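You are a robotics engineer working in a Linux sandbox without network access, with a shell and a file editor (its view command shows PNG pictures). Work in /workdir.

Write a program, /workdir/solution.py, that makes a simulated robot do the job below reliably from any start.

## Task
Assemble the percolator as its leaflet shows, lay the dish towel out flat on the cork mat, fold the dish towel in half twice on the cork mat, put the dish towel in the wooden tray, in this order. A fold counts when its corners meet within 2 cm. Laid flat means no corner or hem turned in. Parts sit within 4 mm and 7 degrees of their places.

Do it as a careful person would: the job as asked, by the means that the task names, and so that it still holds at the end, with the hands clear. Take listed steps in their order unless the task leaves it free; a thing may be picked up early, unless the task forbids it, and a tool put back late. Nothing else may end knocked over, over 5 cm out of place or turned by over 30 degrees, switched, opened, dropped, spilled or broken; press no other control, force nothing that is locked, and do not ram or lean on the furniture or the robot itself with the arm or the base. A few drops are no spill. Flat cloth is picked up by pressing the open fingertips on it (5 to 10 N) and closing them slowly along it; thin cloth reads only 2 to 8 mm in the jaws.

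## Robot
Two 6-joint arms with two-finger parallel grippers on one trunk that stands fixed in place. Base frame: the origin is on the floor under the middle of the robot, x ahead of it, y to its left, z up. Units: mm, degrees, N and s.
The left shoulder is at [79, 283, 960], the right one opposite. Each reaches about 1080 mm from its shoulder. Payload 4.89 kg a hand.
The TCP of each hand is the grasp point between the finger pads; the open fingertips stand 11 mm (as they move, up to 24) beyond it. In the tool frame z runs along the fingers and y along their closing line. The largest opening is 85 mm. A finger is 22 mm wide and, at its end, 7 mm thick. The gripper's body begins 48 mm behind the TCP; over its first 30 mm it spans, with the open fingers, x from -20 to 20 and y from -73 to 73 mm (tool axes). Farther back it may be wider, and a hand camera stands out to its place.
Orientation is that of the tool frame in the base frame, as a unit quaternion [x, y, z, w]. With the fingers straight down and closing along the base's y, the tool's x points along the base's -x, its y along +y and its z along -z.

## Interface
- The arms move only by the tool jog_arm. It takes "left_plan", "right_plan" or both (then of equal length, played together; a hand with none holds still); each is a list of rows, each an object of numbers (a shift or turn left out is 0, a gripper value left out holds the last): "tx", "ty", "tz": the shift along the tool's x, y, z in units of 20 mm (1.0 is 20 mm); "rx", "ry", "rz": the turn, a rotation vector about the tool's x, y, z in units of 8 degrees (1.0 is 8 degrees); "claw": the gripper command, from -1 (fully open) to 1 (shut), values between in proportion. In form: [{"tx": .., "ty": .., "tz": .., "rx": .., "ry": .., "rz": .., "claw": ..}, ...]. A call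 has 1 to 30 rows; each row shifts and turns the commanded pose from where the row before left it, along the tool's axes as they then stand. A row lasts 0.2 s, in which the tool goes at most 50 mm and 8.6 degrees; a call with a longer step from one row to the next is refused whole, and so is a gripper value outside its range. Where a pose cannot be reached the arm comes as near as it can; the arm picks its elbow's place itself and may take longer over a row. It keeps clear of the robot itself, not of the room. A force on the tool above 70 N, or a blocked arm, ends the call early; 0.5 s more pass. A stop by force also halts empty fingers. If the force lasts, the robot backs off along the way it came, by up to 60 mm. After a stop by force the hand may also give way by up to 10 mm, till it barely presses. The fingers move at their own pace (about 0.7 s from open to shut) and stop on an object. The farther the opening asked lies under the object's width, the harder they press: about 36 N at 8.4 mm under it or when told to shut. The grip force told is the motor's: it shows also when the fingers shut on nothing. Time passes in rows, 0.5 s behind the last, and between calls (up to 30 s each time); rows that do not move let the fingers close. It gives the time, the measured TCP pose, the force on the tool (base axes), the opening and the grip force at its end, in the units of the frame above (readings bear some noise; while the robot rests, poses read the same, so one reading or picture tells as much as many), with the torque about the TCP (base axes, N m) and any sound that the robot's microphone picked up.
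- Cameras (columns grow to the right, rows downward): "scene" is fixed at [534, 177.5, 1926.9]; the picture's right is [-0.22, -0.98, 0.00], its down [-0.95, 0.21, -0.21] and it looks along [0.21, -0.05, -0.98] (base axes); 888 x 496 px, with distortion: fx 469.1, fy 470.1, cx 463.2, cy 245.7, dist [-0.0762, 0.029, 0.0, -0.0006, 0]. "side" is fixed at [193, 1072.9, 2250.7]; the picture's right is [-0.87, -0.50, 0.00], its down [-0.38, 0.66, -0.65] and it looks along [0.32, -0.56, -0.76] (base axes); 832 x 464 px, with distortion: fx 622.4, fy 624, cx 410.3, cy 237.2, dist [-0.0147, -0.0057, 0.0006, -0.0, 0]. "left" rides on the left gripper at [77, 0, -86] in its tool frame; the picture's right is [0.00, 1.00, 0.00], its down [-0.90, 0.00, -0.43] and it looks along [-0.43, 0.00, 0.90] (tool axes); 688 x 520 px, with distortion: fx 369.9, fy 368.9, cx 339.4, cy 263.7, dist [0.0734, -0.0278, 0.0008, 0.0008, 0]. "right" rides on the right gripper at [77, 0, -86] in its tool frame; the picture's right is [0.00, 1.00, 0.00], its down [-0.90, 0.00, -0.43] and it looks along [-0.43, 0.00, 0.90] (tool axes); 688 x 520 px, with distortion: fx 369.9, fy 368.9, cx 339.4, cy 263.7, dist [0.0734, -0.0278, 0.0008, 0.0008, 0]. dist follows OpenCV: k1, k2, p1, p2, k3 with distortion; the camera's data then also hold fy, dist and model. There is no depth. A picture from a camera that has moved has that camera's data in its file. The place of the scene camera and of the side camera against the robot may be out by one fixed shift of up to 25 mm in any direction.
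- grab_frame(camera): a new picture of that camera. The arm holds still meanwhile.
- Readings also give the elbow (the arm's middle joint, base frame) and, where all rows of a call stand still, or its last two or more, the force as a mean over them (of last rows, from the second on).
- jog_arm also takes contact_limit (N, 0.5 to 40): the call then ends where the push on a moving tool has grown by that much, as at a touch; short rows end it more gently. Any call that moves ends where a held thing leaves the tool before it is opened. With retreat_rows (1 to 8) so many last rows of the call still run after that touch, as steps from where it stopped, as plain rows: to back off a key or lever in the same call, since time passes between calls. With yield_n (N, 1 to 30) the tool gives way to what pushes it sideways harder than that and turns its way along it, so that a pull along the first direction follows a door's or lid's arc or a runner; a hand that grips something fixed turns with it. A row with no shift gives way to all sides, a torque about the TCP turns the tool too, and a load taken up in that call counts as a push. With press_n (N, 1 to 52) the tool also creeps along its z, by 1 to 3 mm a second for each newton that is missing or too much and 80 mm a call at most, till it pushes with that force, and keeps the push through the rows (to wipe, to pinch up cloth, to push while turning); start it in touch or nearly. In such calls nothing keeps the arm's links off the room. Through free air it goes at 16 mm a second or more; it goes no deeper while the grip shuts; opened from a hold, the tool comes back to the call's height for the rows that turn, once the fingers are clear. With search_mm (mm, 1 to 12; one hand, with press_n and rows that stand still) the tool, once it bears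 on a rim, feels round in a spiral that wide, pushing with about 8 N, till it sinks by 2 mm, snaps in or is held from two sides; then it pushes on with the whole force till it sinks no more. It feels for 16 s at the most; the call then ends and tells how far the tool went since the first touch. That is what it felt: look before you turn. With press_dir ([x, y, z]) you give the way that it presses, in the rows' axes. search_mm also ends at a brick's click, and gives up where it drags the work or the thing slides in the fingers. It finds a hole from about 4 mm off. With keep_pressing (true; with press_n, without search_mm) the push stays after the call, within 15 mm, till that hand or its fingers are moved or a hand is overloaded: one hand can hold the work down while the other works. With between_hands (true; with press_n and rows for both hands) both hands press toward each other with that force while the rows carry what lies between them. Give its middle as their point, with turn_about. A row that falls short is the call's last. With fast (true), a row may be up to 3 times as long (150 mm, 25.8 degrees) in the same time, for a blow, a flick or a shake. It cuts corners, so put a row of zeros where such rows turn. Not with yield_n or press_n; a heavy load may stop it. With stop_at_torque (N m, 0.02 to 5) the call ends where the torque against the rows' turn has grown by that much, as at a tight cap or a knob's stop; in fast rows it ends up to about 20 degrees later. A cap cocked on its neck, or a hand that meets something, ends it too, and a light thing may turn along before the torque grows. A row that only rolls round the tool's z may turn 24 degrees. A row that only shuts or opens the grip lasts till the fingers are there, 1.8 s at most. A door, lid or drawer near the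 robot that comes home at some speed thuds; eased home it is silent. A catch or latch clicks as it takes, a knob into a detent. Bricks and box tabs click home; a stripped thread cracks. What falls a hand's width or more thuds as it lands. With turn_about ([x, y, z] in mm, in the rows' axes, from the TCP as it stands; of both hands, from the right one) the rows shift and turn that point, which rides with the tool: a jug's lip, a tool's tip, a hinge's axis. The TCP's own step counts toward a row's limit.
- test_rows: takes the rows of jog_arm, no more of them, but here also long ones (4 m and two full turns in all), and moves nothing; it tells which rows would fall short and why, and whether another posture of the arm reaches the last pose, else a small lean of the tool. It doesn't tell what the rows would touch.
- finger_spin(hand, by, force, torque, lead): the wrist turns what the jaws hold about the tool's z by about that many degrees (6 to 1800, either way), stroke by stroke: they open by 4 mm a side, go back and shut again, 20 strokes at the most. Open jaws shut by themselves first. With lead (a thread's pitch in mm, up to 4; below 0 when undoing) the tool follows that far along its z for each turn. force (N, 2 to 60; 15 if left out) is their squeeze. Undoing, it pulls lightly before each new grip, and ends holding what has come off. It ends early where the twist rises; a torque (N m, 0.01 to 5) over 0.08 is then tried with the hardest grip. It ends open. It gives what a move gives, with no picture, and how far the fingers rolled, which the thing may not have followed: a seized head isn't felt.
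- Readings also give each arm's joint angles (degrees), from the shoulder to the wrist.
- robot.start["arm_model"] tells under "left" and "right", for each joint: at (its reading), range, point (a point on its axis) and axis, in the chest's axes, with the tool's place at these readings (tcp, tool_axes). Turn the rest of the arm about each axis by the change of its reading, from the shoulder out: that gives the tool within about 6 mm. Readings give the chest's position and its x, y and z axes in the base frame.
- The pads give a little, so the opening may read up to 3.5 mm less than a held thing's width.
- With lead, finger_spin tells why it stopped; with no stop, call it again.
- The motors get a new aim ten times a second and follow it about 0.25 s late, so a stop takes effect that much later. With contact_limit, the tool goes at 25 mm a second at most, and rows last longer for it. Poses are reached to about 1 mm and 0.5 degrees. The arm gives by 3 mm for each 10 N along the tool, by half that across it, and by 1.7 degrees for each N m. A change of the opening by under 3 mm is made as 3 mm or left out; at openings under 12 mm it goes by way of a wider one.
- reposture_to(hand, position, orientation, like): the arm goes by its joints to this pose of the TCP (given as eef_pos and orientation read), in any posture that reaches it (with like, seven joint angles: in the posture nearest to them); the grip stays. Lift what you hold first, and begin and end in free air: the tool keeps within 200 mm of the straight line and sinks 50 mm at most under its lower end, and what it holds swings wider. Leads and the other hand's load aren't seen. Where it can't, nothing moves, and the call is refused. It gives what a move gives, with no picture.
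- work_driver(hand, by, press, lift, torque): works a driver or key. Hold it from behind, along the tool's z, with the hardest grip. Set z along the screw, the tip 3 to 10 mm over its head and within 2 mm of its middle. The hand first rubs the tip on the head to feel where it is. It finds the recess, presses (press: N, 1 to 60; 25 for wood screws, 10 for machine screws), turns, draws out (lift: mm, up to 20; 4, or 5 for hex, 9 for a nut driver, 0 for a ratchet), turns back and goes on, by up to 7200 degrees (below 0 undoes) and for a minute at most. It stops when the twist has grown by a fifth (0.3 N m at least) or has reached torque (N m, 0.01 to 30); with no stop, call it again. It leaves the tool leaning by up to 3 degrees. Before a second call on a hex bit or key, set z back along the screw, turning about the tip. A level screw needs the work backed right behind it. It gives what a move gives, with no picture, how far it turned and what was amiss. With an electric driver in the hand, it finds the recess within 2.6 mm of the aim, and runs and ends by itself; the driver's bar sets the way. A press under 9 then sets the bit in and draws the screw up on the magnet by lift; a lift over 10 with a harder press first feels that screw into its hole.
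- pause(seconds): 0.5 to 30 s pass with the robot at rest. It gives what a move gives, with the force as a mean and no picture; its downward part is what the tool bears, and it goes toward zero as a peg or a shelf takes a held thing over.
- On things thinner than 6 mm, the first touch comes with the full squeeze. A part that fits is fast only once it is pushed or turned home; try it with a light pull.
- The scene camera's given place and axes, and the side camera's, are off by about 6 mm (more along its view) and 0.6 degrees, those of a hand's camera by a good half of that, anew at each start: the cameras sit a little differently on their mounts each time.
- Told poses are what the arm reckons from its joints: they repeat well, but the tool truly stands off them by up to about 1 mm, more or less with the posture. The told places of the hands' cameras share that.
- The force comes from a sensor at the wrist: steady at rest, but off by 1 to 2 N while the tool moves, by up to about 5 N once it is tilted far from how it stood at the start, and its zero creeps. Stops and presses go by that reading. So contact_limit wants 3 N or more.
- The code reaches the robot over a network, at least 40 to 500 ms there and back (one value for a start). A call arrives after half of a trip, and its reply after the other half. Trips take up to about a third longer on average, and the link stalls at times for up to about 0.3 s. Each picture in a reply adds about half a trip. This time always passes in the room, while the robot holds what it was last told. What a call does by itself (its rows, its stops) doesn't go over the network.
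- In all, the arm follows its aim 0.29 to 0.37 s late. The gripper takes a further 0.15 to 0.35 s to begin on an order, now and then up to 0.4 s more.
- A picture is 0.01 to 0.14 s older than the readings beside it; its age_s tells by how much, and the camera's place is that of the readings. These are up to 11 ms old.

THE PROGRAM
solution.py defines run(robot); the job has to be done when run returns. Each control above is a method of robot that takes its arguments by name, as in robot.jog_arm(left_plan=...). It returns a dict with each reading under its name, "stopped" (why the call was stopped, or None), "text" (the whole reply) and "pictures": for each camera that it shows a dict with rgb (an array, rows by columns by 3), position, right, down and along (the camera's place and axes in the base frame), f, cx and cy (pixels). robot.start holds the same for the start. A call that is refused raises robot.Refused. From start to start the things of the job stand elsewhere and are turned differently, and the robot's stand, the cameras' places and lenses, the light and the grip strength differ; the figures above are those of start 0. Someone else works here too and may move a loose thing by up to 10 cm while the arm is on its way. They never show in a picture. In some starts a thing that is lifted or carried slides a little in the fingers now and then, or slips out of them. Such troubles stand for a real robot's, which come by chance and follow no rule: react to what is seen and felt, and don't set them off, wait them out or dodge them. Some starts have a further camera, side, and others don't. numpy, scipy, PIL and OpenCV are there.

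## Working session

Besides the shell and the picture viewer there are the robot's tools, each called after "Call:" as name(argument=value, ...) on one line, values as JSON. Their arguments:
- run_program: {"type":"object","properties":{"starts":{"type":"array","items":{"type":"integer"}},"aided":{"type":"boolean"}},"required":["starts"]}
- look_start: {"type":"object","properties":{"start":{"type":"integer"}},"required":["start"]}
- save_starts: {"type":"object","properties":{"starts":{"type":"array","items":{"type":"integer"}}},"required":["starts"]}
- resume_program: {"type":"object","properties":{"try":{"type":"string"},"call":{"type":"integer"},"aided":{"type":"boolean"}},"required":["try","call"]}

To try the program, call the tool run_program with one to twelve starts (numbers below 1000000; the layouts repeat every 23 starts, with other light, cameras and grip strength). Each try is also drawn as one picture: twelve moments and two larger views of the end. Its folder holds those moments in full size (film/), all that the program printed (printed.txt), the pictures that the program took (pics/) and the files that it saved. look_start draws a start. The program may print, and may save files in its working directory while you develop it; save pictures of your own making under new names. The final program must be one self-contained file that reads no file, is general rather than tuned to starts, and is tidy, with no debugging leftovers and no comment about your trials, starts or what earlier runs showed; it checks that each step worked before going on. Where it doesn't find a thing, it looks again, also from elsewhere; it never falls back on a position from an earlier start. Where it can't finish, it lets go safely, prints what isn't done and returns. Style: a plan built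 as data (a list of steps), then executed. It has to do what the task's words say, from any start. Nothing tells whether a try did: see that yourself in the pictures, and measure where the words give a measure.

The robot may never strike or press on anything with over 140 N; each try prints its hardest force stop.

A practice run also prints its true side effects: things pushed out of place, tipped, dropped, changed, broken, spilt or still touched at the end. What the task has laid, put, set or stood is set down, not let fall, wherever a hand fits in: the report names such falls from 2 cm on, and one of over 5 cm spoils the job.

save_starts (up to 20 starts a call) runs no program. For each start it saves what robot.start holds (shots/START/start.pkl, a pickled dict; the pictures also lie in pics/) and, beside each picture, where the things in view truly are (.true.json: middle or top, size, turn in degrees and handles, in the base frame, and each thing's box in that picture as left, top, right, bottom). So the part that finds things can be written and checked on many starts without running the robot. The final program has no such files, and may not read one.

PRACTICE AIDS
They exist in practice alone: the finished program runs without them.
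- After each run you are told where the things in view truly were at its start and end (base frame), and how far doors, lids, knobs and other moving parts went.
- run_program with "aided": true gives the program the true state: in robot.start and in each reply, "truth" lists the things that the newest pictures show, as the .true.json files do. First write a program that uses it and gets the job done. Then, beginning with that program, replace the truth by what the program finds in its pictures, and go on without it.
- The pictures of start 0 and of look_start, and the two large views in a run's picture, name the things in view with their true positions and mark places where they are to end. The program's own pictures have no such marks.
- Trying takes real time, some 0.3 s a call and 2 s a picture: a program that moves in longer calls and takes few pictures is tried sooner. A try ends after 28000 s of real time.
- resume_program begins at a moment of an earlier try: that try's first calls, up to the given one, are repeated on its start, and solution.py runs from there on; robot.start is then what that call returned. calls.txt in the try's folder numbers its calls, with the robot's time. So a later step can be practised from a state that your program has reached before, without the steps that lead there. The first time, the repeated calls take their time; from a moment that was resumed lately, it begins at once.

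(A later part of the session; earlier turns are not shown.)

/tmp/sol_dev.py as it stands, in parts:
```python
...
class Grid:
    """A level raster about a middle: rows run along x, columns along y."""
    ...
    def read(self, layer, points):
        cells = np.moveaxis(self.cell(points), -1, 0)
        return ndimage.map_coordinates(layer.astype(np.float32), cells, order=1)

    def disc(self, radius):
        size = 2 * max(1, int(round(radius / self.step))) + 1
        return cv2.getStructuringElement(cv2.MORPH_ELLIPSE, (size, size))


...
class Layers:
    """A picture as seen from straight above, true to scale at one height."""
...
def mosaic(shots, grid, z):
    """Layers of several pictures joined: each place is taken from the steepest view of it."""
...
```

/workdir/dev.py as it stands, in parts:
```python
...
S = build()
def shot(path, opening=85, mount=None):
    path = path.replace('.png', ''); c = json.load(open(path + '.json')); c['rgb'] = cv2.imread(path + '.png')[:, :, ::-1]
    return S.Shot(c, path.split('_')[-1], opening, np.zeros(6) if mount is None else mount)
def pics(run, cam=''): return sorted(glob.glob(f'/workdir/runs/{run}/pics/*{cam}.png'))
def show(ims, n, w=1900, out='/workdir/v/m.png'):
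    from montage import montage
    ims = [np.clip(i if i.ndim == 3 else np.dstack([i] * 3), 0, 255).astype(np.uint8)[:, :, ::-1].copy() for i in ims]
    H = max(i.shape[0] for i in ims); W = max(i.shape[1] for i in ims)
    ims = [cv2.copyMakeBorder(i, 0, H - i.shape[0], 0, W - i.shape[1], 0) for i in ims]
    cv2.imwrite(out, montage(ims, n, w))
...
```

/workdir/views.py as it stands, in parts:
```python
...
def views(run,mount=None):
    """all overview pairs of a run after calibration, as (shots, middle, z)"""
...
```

```bash
cd /workdir && cat t_low.py; for r in runs/03[0-7]_*; do echo -n "$r:$(grep -c ' span ' $r/log.txt) "; done; grep -h -B3 'flaps are not' runs/036_start1/log.txt | head -8 | cut -c1-140
```

```text
from views import *
import sys
def lows(run):
    log=open(f'runs/{run}/log.txt').read(); m=np.array([float(x) for x in re.findall(r'calibrate \[(.*?)\]',log)[-1].split()])
    fs=[f for f in pics(run) if ('left' in f or 'right' in f)]
    for a,b in zip(fs,fs[1:]):
        if 'left' in a and 'right' in b and json.load(open(a[:-4]+'.json'))['position'][2]<900 and json.load(open(b[:-4]+'.json'))['position'][2]<900:
            yield int(a.split('/')[-1].split('_')[0]),[shot(a,2,m[:6]),shot(b,2,m[6:12])],m[12]+2
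if __name__=='__main__':
    ims=[]
    for run in ('036_start0','036_start3'):
        n,sh,z=next(lows(run)); print(n)
        ims+=[s.rgb*(.6+.4*s.free[...,None]) for s in sh]
        mid=(sh[0].tool_place+sh[1].tool_place)[:2]/2+(150,0); ims.append(picture(sh,mid,z,(200,300)))
    show(ims,3,1500)
runs/030_start1:0 runs/030_start17:0 runs/030_start19:0 runs/030_start6:0 runs/031_start1:0 runs/031_start17:0 runs/031_start19:0 runs/031_start2:0 runs/031_start3:0 runs/031_start5:0 runs/031_start6:0 runs/031_start8:0 runs/032_start30:0 runs/032_start33:0 runs/032_start34:0 runs/032_start37:0 runs/032_start39:0 runs/032_start43:0 runs/033_start13:0 runs/034_start13:0 runs/035_start13:0 runs/036_start0:18 runs/036_start1:18 runs/036_start10:18 runs/036_start12:20 runs/036_start13:18 runs/036_start14:18 runs/036_start16:19 runs/036_start3:18 runs/036_start5:18 runs/036_start7:18 runs/037_start0:5 runs/037_start12:4 runs/037_start16:2 runs/037_start3:2  . open_out r551 t227  l[660,195,782] w2.0 r[660,-258,783] w2.0
 . open_out r556 t228  l[651,196,774] w2.0 r[652,-257,775] w2.0
TOWEL held [[656,-271,768],[858,-131,752],[651,213,775],[886,58,746]] 0.57 787.0 spread 484
TROUBLE the towel's flaps are not in view
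--
 . open_out r848 t293  l[662,193,782] w2.4 r[661,-257,783] w2.4
 . open_out r853 t294  l[653,194,774] w2.4 r[652,-257,775] w2.4
TOWEL held [[661,-274,763],[804,-131,750],[669,206,752],[830,60,745]] 0.4 788.0 spread 480
```

```bash
cd /workdir && cat > t_diag.py <<'E'
import glob,ast,numpy as np,re,sys
rows=[]
for run in sorted(glob.glob('runs/036_*')):
    L=open(f'{run}/log.txt').read().split('\n')
    for i,l in enumerate(L):
        if 'flaps are not' in l:
            C=np.array(ast.literal_eval(L[i-1].split()[2]),float); span=int(L[i-4].split()[1]) if 'span' in L[i-4] else -1
            top=float(L[i-1].split()[4]); op=float(L[i-1].split()[3])
            k=np.argsort(C[:,0])[:2]
            held=(0,2) if abs(C[0,1]-C[2,1])>abs(C[1,1]-C[3,1]) else (1,3)
            fl=[j for j in range(4) if j not in held]
            mate={0:3,3:0,1:2,2:1}
            d=[np.linalg.norm(C[j,:2]-C[mate[j],:2]) for j in fl]
            x=[C[j,0]-655 for j in fl]
            o=np.argsort(x)[::-1]
            # free length of the larger flap's hem till the other's hem
            a,b=C[fl[o[0]],:2],C[mate[fl[o[0]]],:2]; c,e=C[fl[o[1]],:2],C[mate[fl[o[1]]],:2]
            t,u=np.linalg.solve(np.c_[b-a,c-e],c-a)
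            rows.append((span,x[o[0]],x[o[1]],d[o[0]],d[o[1]],t*d[o[0]] if 0<u<1 else 400,op,top))
R=np.array(rows); R=R[np.argsort(R[:,3])]
print('span x1 x2 hem1 hem2 free open top')
print(' | '.join(' '.join('%d'%v for v in r[:6]) for r in R))
for lo,hi in((0,450),(450,456),(456,462),(462,480)):
    m=(R[:,0]>=lo)&(R[:,0]<hi); print(lo,hi,m.sum(),'hem1>395',(R[m,3]>395).mean().round(2),'both',((R[m,3]>395)&(R[m,4]>395)).mean().round(2))
E
python3 t_diag.py
```

```text
span x1 x2 hem1 hem2 free open top
451 111 90 266 385 90 | 454 171 146 347 283 59 | 459 198 171 359 379 117 | 455 188 94 360 230 400 | 452 195 180 366 325 75 | 443 190 184 367 374 111 | 450 212 186 368 399 116 | 455 218 195 368 396 115 | 451 224 75 370 245 400 | 456 220 192 371 379 102 | 462 214 149 372 387 148 | 469 182 31 374 362 400 | 452 175 149 374 363 126 | 465 219 91 374 236 400 | 437 227 134 375 387 188 | 450 201 157 376 371 133 | 470 199 161 377 306 83 | 456 212 164 378 392 138 | 440 204 176 379 409 147 | 430 90 43 379 376 223 | 450 161 63 379 378 243 | 450 163 148 379 353 121 | 460 220 99 379 255 400 | 441 164 139 380 246 81 | 451 212 177 380 378 125 | 455 216 178 380 395 133 | 454 184 146 380 361 142 | 461 177 164 380 375 115 | 462 210 193 381 406 124 | 471 217 167 381 383 133 | 451 208 176 381 343 111 | 459 223 215 382 380 88 | 447 201 192 382 399 121 | 446 214 150 383 368 156 | 453 207 182 384 405 132 | 440 179 177 386 377 127 | 452 232 161 387 383 155 | 458 224 163 387 377 141 | 464 233 182 389 394 136 | 457 235 184 389 387 139 | 452 231 215 390 376 97 | 452 226 221 391 387 97 | 460 232 204 392 378 108 | 461 225 118 392 301 400 | 447 186 181 392 366 110 | 457 254 198 393 381 131 | 446 184 152 394 381 147 | 456 228 227 394 393 94 | 463 190 169 395 368 122 | 451 232 214 395 386 114 | 451 204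 187 395 410 137 | 458 216 211 396 409 118 | 457 223 187 396 387 135 | 444 220 194 398 388 131 | 441 214 199 399 400 132 | 452 185 184 400 392 129 | 454 231 203 401 401 132 | 458 181 152 401 369 149 | 465 230 226 402 403 103 | 452 134 104 403 267 126 | 453 240 206 403 392 131 | 488 238 138 404 368 178 | 456 244 139 405 320 400 | 458 227 138 405 308 400 | 464 242 153 406 375 189 | 451 253 191 406 393 154 | 461 219 185 406 367 127 | 465 224 222 406 398 109 | 458 237 175 407 382 151 | 477 219 187 407 359 121 | 450 192 183 407 370 151 | 452 234 193 407 385 140 | 452 183 141 407 308 136 | 460 240 182 408 384 153 | 462 231 217 408 389 112 | 460 240 191 409 383 141 | 451 205 198 409 374 119 | 456 236 127 409 300 400 | 454 150 104 409 268 146 | 458 221 150 410 362 170 | 458 245 186 410 398 167 | 462 229 206 410 408 137 | 465 242 195 410 384 140 | 461 234 199 410 405 142 | 462 239 173 411 377 160 | 465 216 194 411 408 141 | 450 226 165 412 346 167 | 467 212 186 413 411 151 | 472 242 164 414 394 184
0 450 12 hem1>395 0.17 both 0.08
450 456 32 hem1>395 0.41 both 0.06
456 462 25 hem1>395 0.52 both 0.12
462 480 19 hem1>395 0.63 both 0.26
```

```bash
cd /workdir && ls runs | cut -d_ -f1 | uniq -c | tr '\n' ' ' | tr -s ' '; echo; ls x; cat x/base.py; for r in 031_start1 031_start3 032_start30; do grep -v '^ \.' runs/$r/log.txt | cut -c1-130 | tail -12; echo; done
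```

```text
 1 003 1 004 1 005 4 006 6 007 1 008 1 009 1 010 1 011 1 012 1 013 1 014 8 015 8 016 10 017 1 018 1 019 1 020 1 021 1 022 1 023 1 024 1 025 1 026 1 027 1 028 1 029 4 030 8 031 6 032 1 033 1 034 1 035 10 036 4 037 
base.py
e1.py
e2.py
e3.py
e4.py
e5.py
e6.py
e7.py
e8.py
perc.py
tw.py


def corners(arms):
    for t in arms.state.get('truth', []):
        if t['name'] == 'dish towel': return np.array(t['own_corners'])

def setup(robot, mat=(810.4, 38.7), left=(-.2, .3, -.1, -1.4, -3.3, -4.8), right=(0, -.2, -.2, -.9, .8, -2.1)):
    arms = Arms(robot); table = Table(arms); towel = Towel(arms, table)
    arms.mounts['left'][:] = left; arms.mounts['right'][:] = right
    table.mat = Rectangle(np.array(mat), 0, *MAT_SIZE); table.mat_z = 743.8; table.front = 589.0
    return arms, table, towel

def rub(arms, shifts, force, pace=10.0, spin=0):
    n = int(np.ceil(max([abs(spin) / 6] + [np.linalg.norm(s) / pace for s in shifts.values()])))
    rows = {}
    for h, s in shifts.items():
        rows[h] = [{"tx": 0.0}] * 2
        for k in range(n):
            fr = turn(UP, spin * k / n) @ arms.frame(h)
            rows[h].append({**dict(zip(("tx", "ty", "tz"), (np.asarray(s, float) @ fr / n / 20).tolist())), "rz": -spin / n / 8})
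        rows[h].append({"tx": 0.0})
    arms.jog(rows, press_n=force)

def run(robot):
    import traceback, os
    if os.path.exists('/workdir/queue.txt'):
        Q = open('/workdir/queue.txt').read().split('\n')
        if Q[0]: V.update(eval(Q[0])); open('/workdir/queue.txt', 'w').write('\n'.join(Q[1:])); note('STEP', V)
    try: experiment(robot)
    except Exception: note('EXC', traceback.format_exc())
left_orientation: [-0.025, 1.0, 0.006, 0.001]
left_ft_force: [-0.4, 0.1, 1.4]
left_mean force: [0.6, 0.65, 6.8]
left_moment: [-0.04, -0.02, 0.01]
left_width: 24.0
left_grasp_force: 27.0
left_joint angles: [-3.0, 61.9, 0.0, 31.3, 93.4, 90.7, -0.1]
lef
  above -1.5
PART coffee pot lid pressed [932, 334, 869] tilt 0 z 849 pot [932.5, 333.4]
  locate (45, 7) 0.63 [933.3 334.2]
PART coffee pot lid done [932, 334, 868] tilt 0 z 849 pot [932.5, 333.4]

left_orientation: [-0.066, 0.998, 0.01, 0.0]
left_ft_force: [-4.1, 1.1, 9.1]
left_mean force: [-0.7, 0.09, 7.81]
left_moment: [-0.13, 0.14, -0.01]
left_width: 23.8
left_grasp_force: 34.0
left_joint angles: [-6.5, 60.7, 0.0, 33.6, 94.4, 91.1, 1.1]
lef
  above -1.5
PART coffee pot lid pressed [929, 390, 869] tilt 1 z 849 pot [926.5, 388.2]
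  locate (45, 7) 0.68 [929.4 388.4]
PART coffee pot lid done [928, 389, 868] tilt 0 z 849 pot [926.5, 388.4]

PART coffee pot lid beside [896, 481, 903] tilt 0 z 884 pot [895.6, 401.6]
  locate (45, 7) 0.49 [896.7 483. ]
  locate (43, 113.5) 0.55 [896.8 401.1]
  offset [-1.9  1.3 49.3]
  off [-0.1 -0.3]
  off [-0.1 -0.3]
  off [-0.1 -0.3]
PART coffee pot lid over [896, 400, 880] tilt 1 z 859 pot [895.6, 401.6]
  above 4.1 [ 0.2 -0.4]
  above -1.1 [-0.6 -3.3]
  in pot [65.9 74.1 76.1 72.2 64.4 54.3 46.3 40.1] [-1.6  3. ] 1.5
PART coffee pot lid done [895, 403, 868] tilt 0 z 849 pot [894.6, 401.2]
```

```bash
cd /workdir && sed -n '/def open_out/,/def slide/p' p_v17/50_towel.py | head -120; for d in runs/017_*; do echo "== $d"; grep -E "^(TROUBLE|  seen|  span|  hem)" $d/log.txt | sed -E 's/  seen \[[^]]*\]//; s/ True//; s/stray /s/; s/area /a/; s/blunt //' | cut -c1-44 | head -9 | tr '\n' '|'; echo; done
```

```text
    def open_out(self, seen):
        """Gets hold of two opposite corners and lays the towel down between them, in two flaps."""
        self.last_lay = 0
        reach = np.linalg.norm(seen.outline - seen.middle, axis=1) - 0.3 * (seen.outline[:, 0] - seen.middle[0])
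        edge = seen.outline[np.argmax(reach)]
        near = seen.grid.xy[seen.mask & (np.linalg.norm(seen.grid.xy - edge, axis=2) < 70)].mean(axis=0)
        inward = unit(near - edge)
        place = edge + 35 * inward
        upper = "left" if place[1] > 60 else "right"
        yaw = wrap(angle_of(inward), 180)
        aside = at(self.middle + (-150, -SIDE[upper] * 380), self.table.mat_z + 300)
        self.arms.move({OTHER[upper]: (aside, ahead(SIDE[upper] * 30, 40)),
                        upper: (at(place, self.table.mat_z + 150), down(yaw))}, opening=65)
        self.arms.move({upper: (at(place, self.table.mat_z + 60), down(yaw))})
        self.arms.move({upper: (at(place, self.table.mat_z + 10), down(yaw))}, contact=4)
        self.arms.pinch([upper])
        if not self.holds([upper]):
            raise Trouble("the fingers shut without cloth")
        self.hang_up(upper, self.arms.shifted(upper, 130 * UP))
        for turn_over in range(4):
            span = self.take_lowest_corner(OTHER[upper])
            note("  span", round(span))
            if turn_over > 0 and span > TOWEL_LENGTH:
                break
            upper = OTHER[upper]
            self.hand_over(upper, span)
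        else:
            raise Trouble("no two opposite corners were caught")
        line, mat = self.hang_pose(upper)[0], self.table.mat.middle

        def way(hand, side):
            y = max(mat[1] - 20, -90) + side * span / 2
            between = [line[0] + 30, line[1] + side * 170, 1250 if hand == upper else 1100]
            stations = ((90, 306, 50), (140, 256, 50), (-160, 31, 35))
            return [(np.array(between), self.held(hand, 68, 15))] + [
                (np.array([mat[0] + x, y, self.table.mat_z + z]), self.held(hand, tilt)) for x, z, tilt in stations]

        self.arms.move({hand: way(hand, side) for hand, side in SIDE.items()}, pace=38, ramp=3)
        note_towel(self.arms, "diagonal")
        self.arms.grip(SIDE, 35)
        self.arms.move({hand: [self.arms.shifted(hand, np.array([-20, 20 * side, 25])),
                               self.arms.shifted(hand, np.array([-20, 20 * side, 130]))] for hand, side in SIDE.items()})

    # -- from a long hem to flat

    @staticmethod
    def corner_grip(seen, hem, tip, other_tip, slant):
        """Where to pinch one end of a hem, and the way from the outer finger to the inner one."""
        along = unit(other_tip.place - tip.place)
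        way = np.cos(np.radians(slant)) * along - np.sin(np.radians(slant)) * hem.outward
        outer = tip.place + (9 + slant / 9) * along - 14 * hem.outward
        for _ in range(12):
            if seen.depth_at([outer])[0] < 7:
                outer = outer + 1.5 * heading(tip.inward)[:2]
        return outer + CORNER_PINCH / 2 * way, way

    def lay_by_hem(self, seen, hem):
        """Lifts the towel by both ends of a long hem and draws it out over the mat."""
        slant, release = RND.choice([(0, 'press'), (0, 'press'), (0, 'air'), (45, 'press')])
        tips = dict(zip(SIDE, sorted(hem.tips, key=lambda tip: -tip.place[1])))
        grips = {hand: self.corner_grip(seen, hem, tips[hand], tips[OTHER[hand]], slant) for hand in SIDE}
        note("  hem", [(t.place, round(t.angle)) for t in tips.values()], "merit %.2f" % hem.merit, slant, release)
        span = gap(grips["left"][0], grips["right"][0]) - CORNER_PINCH * np.cos(np.radians(slant)) + 4
        self.last_lay = 1 if hem.outward[0] > 0 else -1
        way = self.last_lay * heading(0)
        swing = wrap(angle_of(way) - angle_of(hem.outward))
        cameras = {hand: 180 + wrap(angle_of(grips[hand][1]) + swing - 90, 180) for hand in SIDE}
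        self.pinch({hand: (grips[hand][0], cameras[hand] - swing) for hand in SIDE}, CORNER_PINCH)
        height = 5 if release == 'press' else 14
        end = at(self.middle, self.table.mat_z + height) + (TOWEL_WIDTH / 2 - 14 - slant / 3) * way
        stations = laying_way(end, way, TOWEL_WIDTH - 20 - height - slant / 2, 40)
        ways = {hand: [by_fingertips(station + (0, side * span / 2, 0), down(cameras[hand] + 180)) for station in stations]
                for hand, side in SIDE.items()}
        lifts = {hand: self.arms.shifted(hand, 90 * UP - 25 * at(hem.outward, 0)) for hand in SIDE}
        self.arms.move({hand: [lifts[hand], (ways[hand][0][0] + 25 * UP, ways[hand][0][1])] for hand in SIDE},
                       pace=38, ramp=3, rest=2)
        note_towel(self.arms, "hung")
        self.arms.move(ways, pace=35, ramp=2)
        note_towel(self.arms, "laid"); self.arms.look("right")
        self.arms.smooth_open({hand: -heading(angle_of(grips[hand][1]) + swing) for hand in SIDE}, CORNER_PINCH + 8,
                              4 if release == 'press' else 0)
        self.arms.move({hand: self.arms.shifted(hand, 90 * UP) for hand in SIDE})

    def lies_as(self, seen, length, width, slack):
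        shape = seen.rectangle()
        return max(abs(shape.length - length), abs(shape.width - width), seen.flaw(shape) - 3) <= slack

    def spread(self, attempt):
        passes = 0
        for _ in range(7):
            seen = self.view()
            if self.lies_as(seen, TOWEL_LENGTH, TOWEL_WIDTH, 8):
                return
            hems = seen.hems()
            note("  hems", [(round(h.merit, 2), round(angle_of(h.outward))) for h in hems[:4]])
            hems = [hem for hem in hems if hem.merit > 0.3 and seen.area > 0.45 * TOWEL_LENGTH * TOWEL_WIDTH]
            if hems and passes < 4:
                passes += 1
                self.lay_by_hem(seen, max(hems, key=lambda hem: hem.merit - 0.2 * self.last_lay * hem.outward[0]))
            else:
                passes = 0
                self.open_out(seen)
        raise Trouble("the towel would not lie flat")

    # -- folding

    def fold(self, shape, crease, inset, landing, new_crease, layers, CREASE_PINCH=42, force=8):
        """Lifts the towel along its middle line, so that it hangs in half, and lays it down.

        crease and new_crease are the bearings from the right hand to the left, before and after.
        """
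        span, half = shape.width - 2 * inset, shape.length / 2
        across, way = heading(crease), heading(new_crease + 90)
        middle = at(shape.middle, self.table.mat_z)

        cameras = {hand: 90 - 90 * side for hand, side in SIDE.items()}
        if span > 200:
            cameras = dict.fromkeys(SIDE, 180 if across[0] > 0 else 0)

        def pair(point, bearing, tilt, reach=span + 1):
== runs/017_start10
 b0 238x99 flaw 31 a0.18|  hems []|  span 418|  span 460| b-88 426x197 flaw 87 a0.58|  hems [(np.float64(0.81), 37), (np.float64(|  hem [(array([638.2, 219.2]), 58), (array([|TROUBLE the fingers shut without cloth| b-88 428x196 flaw 87 a0.58|
== runs/017_start11
 b-7 250x101 flaw 39 a0.18|  hems []|  span 418|  span 452| b90 412x189 flaw 73 a0.56|  hems [(np.float64(0.88), -30), (np.float64|  hem [(array([867.2,  74.1]), 95), (array([|TROUBLE the fingers shut without cloth| b88 413x187 flaw 69 a0.56|
== runs/017_start12
 b-21 248x92 flaw 36 a0.17|  hems []|  span 354|  span 457| b-58 355x206 flaw 143 a0.46|  hems [(0.49, 34), (-0.6, -146)]|  hem [(array([667.2, 219. ]), 83), (array([| b-85 315x290 flaw 89 a0.67|  hems [(np.float64(0.41), 6), (np.float64(-|
== runs/017_start13
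 b-27 255x108 flaw 43 a0.21|  hems []|  span 404|  span 467| b88 440x193 flaw 105 a0.61|  hems [(np.float64(0.88), -36), (-0.09, -15|  hem [(array([907.4,  41.5]), 127), (array(| b90 406x293 flaw 16 a0.94|  hems [(np.float64(0.99), -179), (np.float6|
== runs/017_start14
 b-19 236x96 flaw 37 a0.17|  hems []|  span 370|  span 466| b89 438x189 flaw 98 a0.57|  hems [(np.float64(0.64), 33), (np.float64(|  hem [(array([665.4, 174.3]), 32), (array([| b-90 390x287 flaw 56 a0.86|  hems [(np.float64(0.67), -2), (np.float64(|
== runs/017_start2
 b51 182x148 flaw 41 a0.20|  hems []|  span 384|  span 459| b89 407x190 flaw 70 a0.56|  hems [(np.float64(0.89), -32), (np.float64|  hem [(array([874.4, 119.7]), 99), (array([| b-88 405x290 flaw 10 a0.93|  hems [(0.98, -177), (np.float64(0.93), 2),|
== runs/017_start4
 b-22 251x110 flaw 53 a0.19|  hems []|  span 309|  span 474| b86 438x191 flaw 102 a0.60|  hems [(0.97, -37), (np.float64(0.44), -43)|  hem [(array([903.2,  41.2]), 96), (array([|TROUBLE a move was stopped (stopped in row 5| b88 425x163 flaw 45 a0.53|
== runs/017_start5
 b-33 248x81 flaw 34 a0.15|  hems []|  span 374|  span 463| b-89 428x193 flaw 85 a0.57|  hems [(np.float64(0.88), -34), (np.float64|  hem [(array([871.7,  60.2]), 99), (array([|TROUBLE the fingers shut without cloth| b-90 427x193 flaw 87 a0.57|
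== runs/017_start7
 b-10 246x99 flaw 37 a0.18|  hems []|  span 349|  span 453| b88 444x108 flaw 57 a0.35|  hems [(0.49, -16), (np.float64(0.19), 158)|  span 425|  span 480| b-90 430x149 flaw 91 a0.45|
== runs/017_start9
 b-41 225x109 flaw 47 a0.17|  hems []|  span 379|  span 460| b88 435x193 flaw 100 a0.59|  hems [(np.float64(0.91), -35), (np.float64|  hem [(array([890.2,  49. ]), 99), (array([| b90 407x292 flaw 19 a0.94|  hems [(0.96, -179), (np.float64(0.87), 0),|
```

```bash
cd /workdir && cat > t_diag2.py <<'E'
import glob,ast,numpy as np,re,sys
mate={0:3,3:0,1:2,2:1}
def stat(l):
    C=np.array(ast.literal_eval(re.search(r'\[\[.*\]\]',l).group(0)),float); op=float(l.split(']]')[1].split()[0])
    held=(0,2) if abs(C[0,1]-C[2,1])>abs(C[1,1]-C[3,1]) else (1,3)
    fl=sorted([j for j in range(4) if j not in held],key=lambda j:-C[j,0])
    return '%d/%d/%d'%(op*100,*[np.linalg.norm(C[j,:2]-C[mate[j],:2]) for j in fl])
for run in sorted(glob.glob('runs/036_*')):
    L=open(f'{run}/log.txt').read().split('\n')
    print(run[9:],*[stat(L[i-1]) for i,l in enumerate(L) if 'flaps are not' in l])
for r in ('015','016','017'):
  print(r,*[stat(l) for run in sorted(glob.glob(f'runs/{r}_*')) for l in open(f'{run}/log.txt') if l.startswith('TOWEL diagonal')])
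E
python3 t_diag2.py
```

```text
start0 56/396/409 46/386/377 53/409/374 49/378/392 54/384/405 56/407/359 54/398/388 56/396/387 56/380/395
start1 56/401/401 40/374/363 56/359/379 49/407/370 54/382/399 53/380/375 37/379/378 56/381/406 46/379/353
start10 45/405/308 56/408/389 46/394/381 56/410/405 56/395/386 48/379/409 54/395/410 28/266/385 55/368/399
start12 56/410/398 46/347/283 52/392/301 50/381/343 52/375/387 56/387/377 48/360/230 50/367/374 54/377/306
start13 56/410/408 57/393/381 57/389/387 57/387/383 51/410/362 43/380/378 47/372/387 43/376/371 56/389/394
start14 51/383/368 57/391/387 56/406/398 52/395/368 56/390/376 56/402/403 55/368/396 44/374/236
start16 59/382/380 55/406/375 54/401/369 40/374/362 61/404/368 54/380/361 59/381/383 34/379/376 46/392/366
start3 59/407/382 56/413/411 59/409/383 56/411/408 60/410/384 62/409/300 54/392/378 56/403/392 59/394/393
start5 62/414/394 56/405/320 53/399/400 59/406/393 46/379/255 50/406/367 36/403/267 56/407/385 51/400/392
start7 39/380/246 57/408/384 45/407/308 40/409/268 51/366/325 55/371/379 56/411/377 56/412/346 43/370/245
015
016 55/398/405 60/410/389 55/392/392 56/403/369 41/372/246 50/374/319 59/407/378 57/411/399 38/394/220 69/410/372 44/398/312
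017 59/391/390 56/399/401 45/368/252 59/409/373 62/402/381 54/402/378 56/392/394 55/384/395 56/397/381 56/395/404 60/408/387 57/384/379 57/404/402 34/412/247 46/392/290 59/404/387 59/398/384 57/380/387 59/372/365
```

```bash
cd /workdir && for r in 024_start2 025_start2 026_* 027_* 028_* 029_*; do for d in runs/$r; do echo "== $d"; grep -E "^(TOWEL|STEP|EXC|TROUBLE)" $d/log.txt | tail -4 | cut -c1-120; done; done; sed -n '98,106p' runs/024_start2/calls.txt | cut -c1-100; grep -n "" runs/037_start3/calls.txt | sed -n '138,152p' | cut -c1-100; cat x/e8.py | head -30
```

```text
== runs/024_start2
TOWEL view [[617,57,746],[909,57,748],[916,53,748],[621,55,745]] 0.51 757.0 spread 299
TOWEL slid [[574,56,737],[866,50,748],[873,46,749],[578,55,736]] 0.51 757.0 spread 299
TOWEL view [[574,56,737],[866,50,748],[873,46,749],[578,55,736]] 0.51 757.0 spread 299
EXC Traceback (most recent call last):
== runs/025_start2
== runs/026_start2
TOWEL hung [[737,175,1015],[721,173,1006],[707,171,1005],[740,166,1017]] 0.07 1017.0 spread 35
TOWEL over [[895,-311,1015],[877,-313,1007],[865,-314,1006],[897,-321,1016]] 0.07 1016.0 spread 34
TOWEL laid [[697,-313,770],[688,-314,762],[689,-310,758],[703,-321,773]] 0.25 773.0 spread 23
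TOWEL stowed [[688,-311,751],[683,-312,750],[685,-310,749],[693,-319,757]] 0.26 763.0 spread 14
== runs/027_start2
TOWEL view [[575,56,738],[866,52,748],[874,48,749],[579,55,736]] 0.51 757.0 spread 299
TOWEL pinched [[574,56,745],[862,56,748],[869,52,749],[578,55,743]] 0.51 757.0 spread 295
TOWEL laid [[869,52,768],[877,55,748],[883,53,747],[869,51,766]] 0.25 770.0 spread 25
TOWEL done [[890,51,749],[877,55,747],[883,52,747],[881,51,756]] 0.26 764.0 spread 14
== runs/028_start2
TOWEL view [[574,55,737],[865,52,748],[873,48,749],[578,54,736]] 0.51 757.0 spread 299
TOWEL pinched [[573,55,745],[865,52,748],[873,48,749],[578,54,743]] 0.51 757.0 spread 300
TOWEL laid [[859,52,767],[884,50,748],[890,45,749],[858,51,766]] 0.26 769.0 spread 37
TOWEL done [[881,49,749],[882,50,747],[889,46,748],[872,49,755]] 0.26 761.0 spread 19
== runs/029_start2
TOWEL view [[574,56,737],[866,52,748],[873,48,749],[578,55,736]] 0.51 757.0 spread 299
TOWEL pinched [[574,56,745],[866,52,748],[873,48,749],[578,55,743]] 0.51 757.0 spread 299
TOWEL laid [[860,52,766],[870,51,749],[877,47,749],[859,51,765]] 0.24 769.0 spread 25
TOWEL done [[880,52,749],[870,51,747],[876,47,747],[871,52,754]] 0.25 767.0 spread 10
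98 209.4 s jog_arm
99 210.7 s jog_arm
100 212.1 s jog_arm
101 214.4 s jog_arm
102 219.0 s jog_arm
103 219.1 s grab_frame
104 219.2 s grab_frame
105 221.6 s jog_arm
106 222.7 s jog_arm

def experiment(robot):
    arms, table, towel = setup(robot, mat=(809.4, -9.5), left=MOUNT[:6], right=MOUNT[6:12])
    towel.view()
    out = heading(45)[:2]
    def look(tag):
        c = corners(arms)[3]
        arms.move({'left': viewpoint(c, ahead(0, 10), 190)}, rest=2, opening=70); arms.look('left')
        C = corners(arms); note('  AFTER', tag, C[3], np.linalg.norm(C[3] - C[1]).round(), np.linalg.norm(C[3] - C[0]).round(), np.linalg.norm(C[3] - C[2]).round())
        return C[3][:2]
    d = look('start')
    for deep, opening in ((0, 18), (0, 26), (3, 22), (-3, 24), (6, 30), (0, 34)):
        try: towel.pinch({'left': (d - deep * out, 135)}, opening)
        except Trouble as e: note('TROUBLE', e)
        note('  width', arms.opening('left'))
        arms.smooth_open({'left': at(out, 0)}, 30)
        arms.move({'left': arms.shifted('left', 60 * UP)})
        d = look((deep, opening))
MOUNT = [-0.2, -0.2, -0.2, -0.5, 0.8, -7.9, 0.3, -0.1, 0.2, 1.7, 4.8, 0.6, 743.6]
```

```bash
cd /workdir && cat dev.py | head -30; cat > t_tray.py <<'E'
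from views import *
ims=[]
for run,y in (('037_start3',-383),('037_start16',-433)):
    log=open(f'runs/{run}/log.txt').read(); m=np.array([float(x) for x in re.findall(r'calibrate \[(.*?)\]',log)[-1].split()])
    a,b=[f for f in pics(run)][-2:]
    sh=[shot(a,85,m[:6]),shot(b,85,m[6:12])]
    g=S.Grid((790,y),170,140,1.0); v=S.mosaic(sh,g,m[12]+2)
    ims+=[np.dstack([np.clip(x,0,255)]*3) for x in ((v.red+.4)*170,(v.yellow+.9)*200,(v.grey-3)*100)]
    print(run,'row',[(round(v.red[i,140],2),round(v.yellow[i,140],2),round(v.grey[i,140],2)) for i in (45,52,285,295)])
    inner=np.s_[90:250,90:190]
    for n in ('red','yellow','grey'): print(n,np.percentile(getattr(v,n)[inner],[2,10,30,50,70,90,98]).round(2))
show(ims,6,1700)
E
python3 t_tray.py | sed 's/np.float32//g'
```

```text
import json, glob, cv2, numpy as np, importlib, sys
def build(parts=None):
    src = ''.join(open(f).read() for f in sorted(glob.glob('/workdir/p/*.py')))
    ns = {'__name__': 'sol'}; import types; m = types.ModuleType('sol'); sys.modules['sol'] = m
    open('/tmp/sol_dev.py', 'w').write(src); exec(compile(src, '/tmp/sol_dev.py', 'exec'), m.__dict__); return m
S = build()
def shot(path, opening=85, mount=None):
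    path = path.replace('.png', ''); c = json.load(open(path + '.json')); c['rgb'] = cv2.imread(path + '.png')[:, :, ::-1]
    return S.Shot(c, path.split('_')[-1], opening, np.zeros(6) if mount is None else mount)
def pics(run, cam=''): return sorted(glob.glob(f'/workdir/runs/{run}/pics/*{cam}.png'))
def show(ims, n, w=1900, out='/workdir/v/m.png'):
    from montage import montage
    ims = [np.clip(i if i.ndim == 3 else np.dstack([i] * 3), 0, 255).astype(np.uint8)[:, :, ::-1].copy() for i in ims]
    H = max(i.shape[0] for i in ims); W = max(i.shape[1] for i in ims)
    ims = [cv2.copyMakeBorder(i, 0, H - i.shape[0], 0, W - i.shape[1], 0) for i in ims]
    cv2.imwrite(out, montage(ims, n, w))
def truth(n):
    T = {}
    for f in glob.glob(f'/workdir/shots/{n}/pics/*.true.json'):
        d = json.load(open(f)); d = d if isinstance(d, list) else d['things']
        for t in d: T[t['name']] = t
    return T
np.set_printoptions(precision=2, suppress=True, linewidth=200)
037_start3 row [((-0.07), (-0.35), (4.18)), ((-0.07), (-0.33), (4.3)), ((0.04), (-0.15), (4.37)), ((0.04), (-0.18), (4.28))]
red [-0.22  0.03  0.13  0.59  1.01  1.08  1.12]
yellow [-0.5  -0.49 -0.46 -0.43 -0.42 -0.41 -0.39]
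grey [4.2  4.23 4.27 4.37 4.74 4.82 5.04]
037_start16 row [((-0.02), (-0.32), (4.55)), ((-0.02), (-0.33), (4.63)), ((0.08), (-0.18), (4.57)), ((0.06), (-0.2), (4.52))]
red [-0.16  0.04  0.15  0.55  0.95  1.08  1.12]
yellow [-0.53 -0.52 -0.5  -0.46 -0.45 -0.43 -0.42]
grey [4.47 4.51 4.57 4.71 5.03 5.1  5.28]
```

View /workdir/v/m.png

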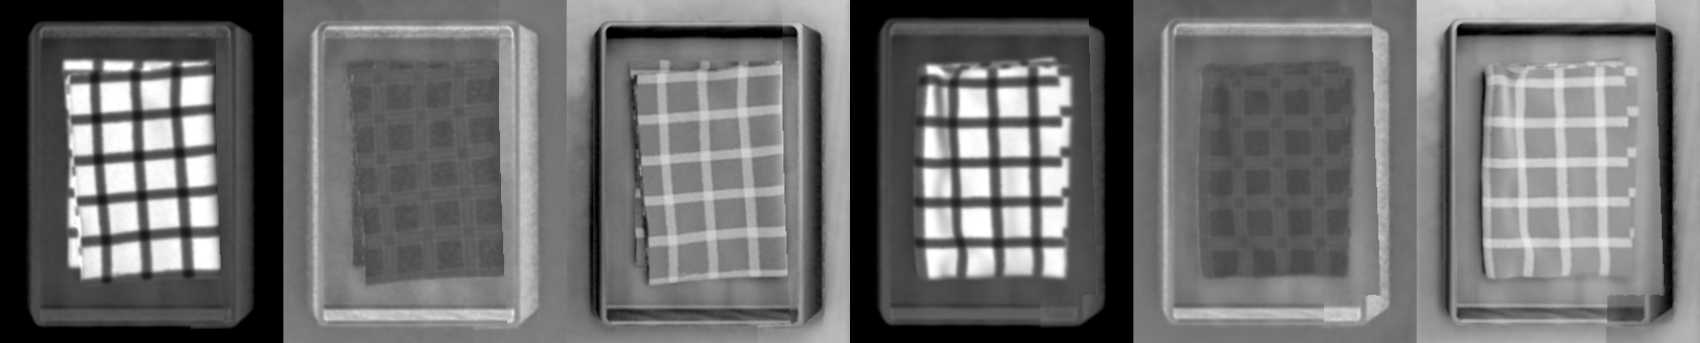

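```bash
cd /workdir && cat > t_tray2.py <<'E'
from views import *
for run in sorted(glob.glob('runs/03[67]_*')):
    run=run[5:]; log=open(f'runs/{run}/log.txt').read(); m=np.array([float(x) for x in re.findall(r'calibrate \[(.*?)\]',log)[-1].split()])
    t=[float(x) for x in re.findall(r'tray [\d.]+ \[(.*?)\]',log)[0].split()]
    f=[f for f in pics(run,'right') if 22<int(f.split('/')[-1].split('_')[0])<30][0]
    sh=shot(f,85,m[6:12]); g=S.Grid(t,115,85,1.0); v=S.Layers(sh,g,746)
    g2=S.Grid((t[0],t[1]+190),100,25,1.0); c=S.Layers(sh,g2,744)
    print(run[4:],'grey',np.percentile(v.grey[v.seen]-np.median(c.grey[c.seen]),[50,99]),'yellow',np.percentile(v.yellow[v.seen],[1,50]),'red',np.percentile(v.red[v.seen],[1,99]))
for run in ('037_start3','037_start16','037_start0'):
    n,sh,mid,z=views(run)[-1]; g=S.Grid(mid,290,400,1.0); v=S.Layers(sh[1],g,z); c=np.median(v.grey[v.brown])
    red=v.seen&(v.red>.8); near=cv2.morphologyEx(red.astype(np.uint8),cv2.MORPH_CLOSE,g.disc(9))>0
    print(run,'red',np.median(v.grey[red])-c,'stripes',np.percentile(v.grey[near&(v.red<.3)]-c,[2,50]),np.percentile(v.yellow[near&(v.red<.3)],[50,98]))
E
python3 t_tray2.py; cat mock3.py | head -60
```

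```text
start0 grey [-0.42 -0.25] yellow [-0.21 -0.07] red [0.   0.13]
start1 grey [-0.45 -0.24] yellow [-0.22 -0.1 ] red [-0.05  0.1 ]
start10 grey [-0.43 -0.23] yellow [-0.22 -0.11] red [-0.05  0.11]
start12 grey [-0.41 -0.24] yellow [-0.21 -0.08] red [0.02 0.12]
start13 grey [-0.42 -0.23] yellow [-0.23 -0.09] red [0.   0.13]
start14 grey [-0.44 -0.23] yellow [-0.24 -0.12] red [-0.05  0.12]
start16 grey [-0.42 -0.24] yellow [-0.21 -0.08] red [-0.02  0.11]
start3 grey [-0.39 -0.2 ] yellow [-0.22 -0.12] red [-0.05  0.1 ]
start5 grey [-0.45 -0.26] yellow [-0.2  -0.11] red [-0.07  0.08]
start7 grey [-0.38 -0.19] yellow [-0.22 -0.11] red [-0.06  0.1 ]
start0 grey [-0.41 -0.24] yellow [-0.21 -0.07] red [0.   0.13]
start12 grey [-0.41 -0.24] yellow [-0.21 -0.08] red [0.02 0.13]
start16 grey [-0.42 -0.24] yellow [-0.21 -0.08] red [-0.01  0.11]
start3 grey [-0.4 -0.2] yellow [-0.22 -0.12] red [-0.05  0.1 ]
037_start3 red -0.3369584 stripes [-0.    0.16] [-0.42 -0.4 ]
037_start16 red -0.3852005 stripes [-0.06  0.11] [-0.44 -0.41]
037_start0 red -0.42014885 stripes [-0.03  0.1 ] [-0.45 -0.42]
from mock import *
S.note=lambda *a:None; S.note_seen=lambda *a:None
Real=S.LyingTowel
def synth(poly,mid,half=(290,400)):
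    t=Real.__new__(Real); t.grid=g=S.Grid(mid,*half,1.0); m=np.zeros(g.shape,np.uint8)
    cv2.fillPoly(m,[g.cell(np.array(poly,float))[:,::-1].round().astype(np.int32)],1); t.mask=m>0; t.area=float(m.sum())
    t.outline=g.place(S.border(t.mask)); t.middle=g.xy[t.mask].mean(axis=0); t.depth=S.ndimage.distance_transform_edt(t.mask); t.whole=True; t.weave=np.zeros(g.shape); return t
rect=lambda m,*a:S.Rectangle(np.array(m,float),*a).corners()
for my in (-110,-10,90):
  for flap in (1,-1):
    r=Fake(); A=S.Arms(r); A.look=lambda h:None; T=S.Table(A); T.mat=S.Rectangle(np.array([810.,my]),0,400,560); T.mat_z=744; T.front=588; T.tray=S.Rectangle(np.array([790.,my-423]),0,285,225); W=S.Towel(A,T)
    def low(hand):
        g=S.at(A.place(S.OTHER[hand]),1020)
        for i,d in ((35,400),(55,300),(15,300)): A.move({hand:W.level_view(hand,g,i,d)},opening=85)
        return g
    W.lowest_corner=low; y0=max(my-20,-90); side=1 if my-45>0 else -1
    flaps=[(668,y0+253),(668,y0-253),(668+239,y0+flap*85)]
    Q=[lambda:rect((800,my),30,250,120),lambda:flaps,lambda:rect(W.middle,88,412,293),lambda:rect(W.middle,90,412,293),
       lambda:rect(W.spot,0,296,208),lambda:rect((570+148,W.spot[1]),0,296,208),lambda:rect(W.spot,90,208,150),lambda:rect(W.spot,5,208,150),lambda:rect(T.tray.middle,0,208,150)]
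    A.look=lambda h:h; S.farthest_cloth=lambda h,*a:np.array(flaps[2]) if S.SIDE[h]==flap else None; S.LyingTowel=lambda shots,mid,z,half=(290,400):synth(Q.pop(0)(),mid,half)
    print(my,flap)
    for f in (W.spread,W.fold_once,W.fold_again,W.stow):
        f(0)
        if f==W.spread or flap==1: r.report(f.__name__)
    W.smooth_corners(synth([W.middle+p for p in ((146,190),(130,206),(-130,206),(-146,190),(-146,-190),(-130,-206),(130,-206),(146,-190))],W.middle)); r.report('smooth')
    A.move({'left':W.hang_pose('left'),'right':W.level_view('right',S.at(W.middle,1050),35,300)}); r.w['left']=3.; W.let_go(); r.report('lower'); assert not Q
```

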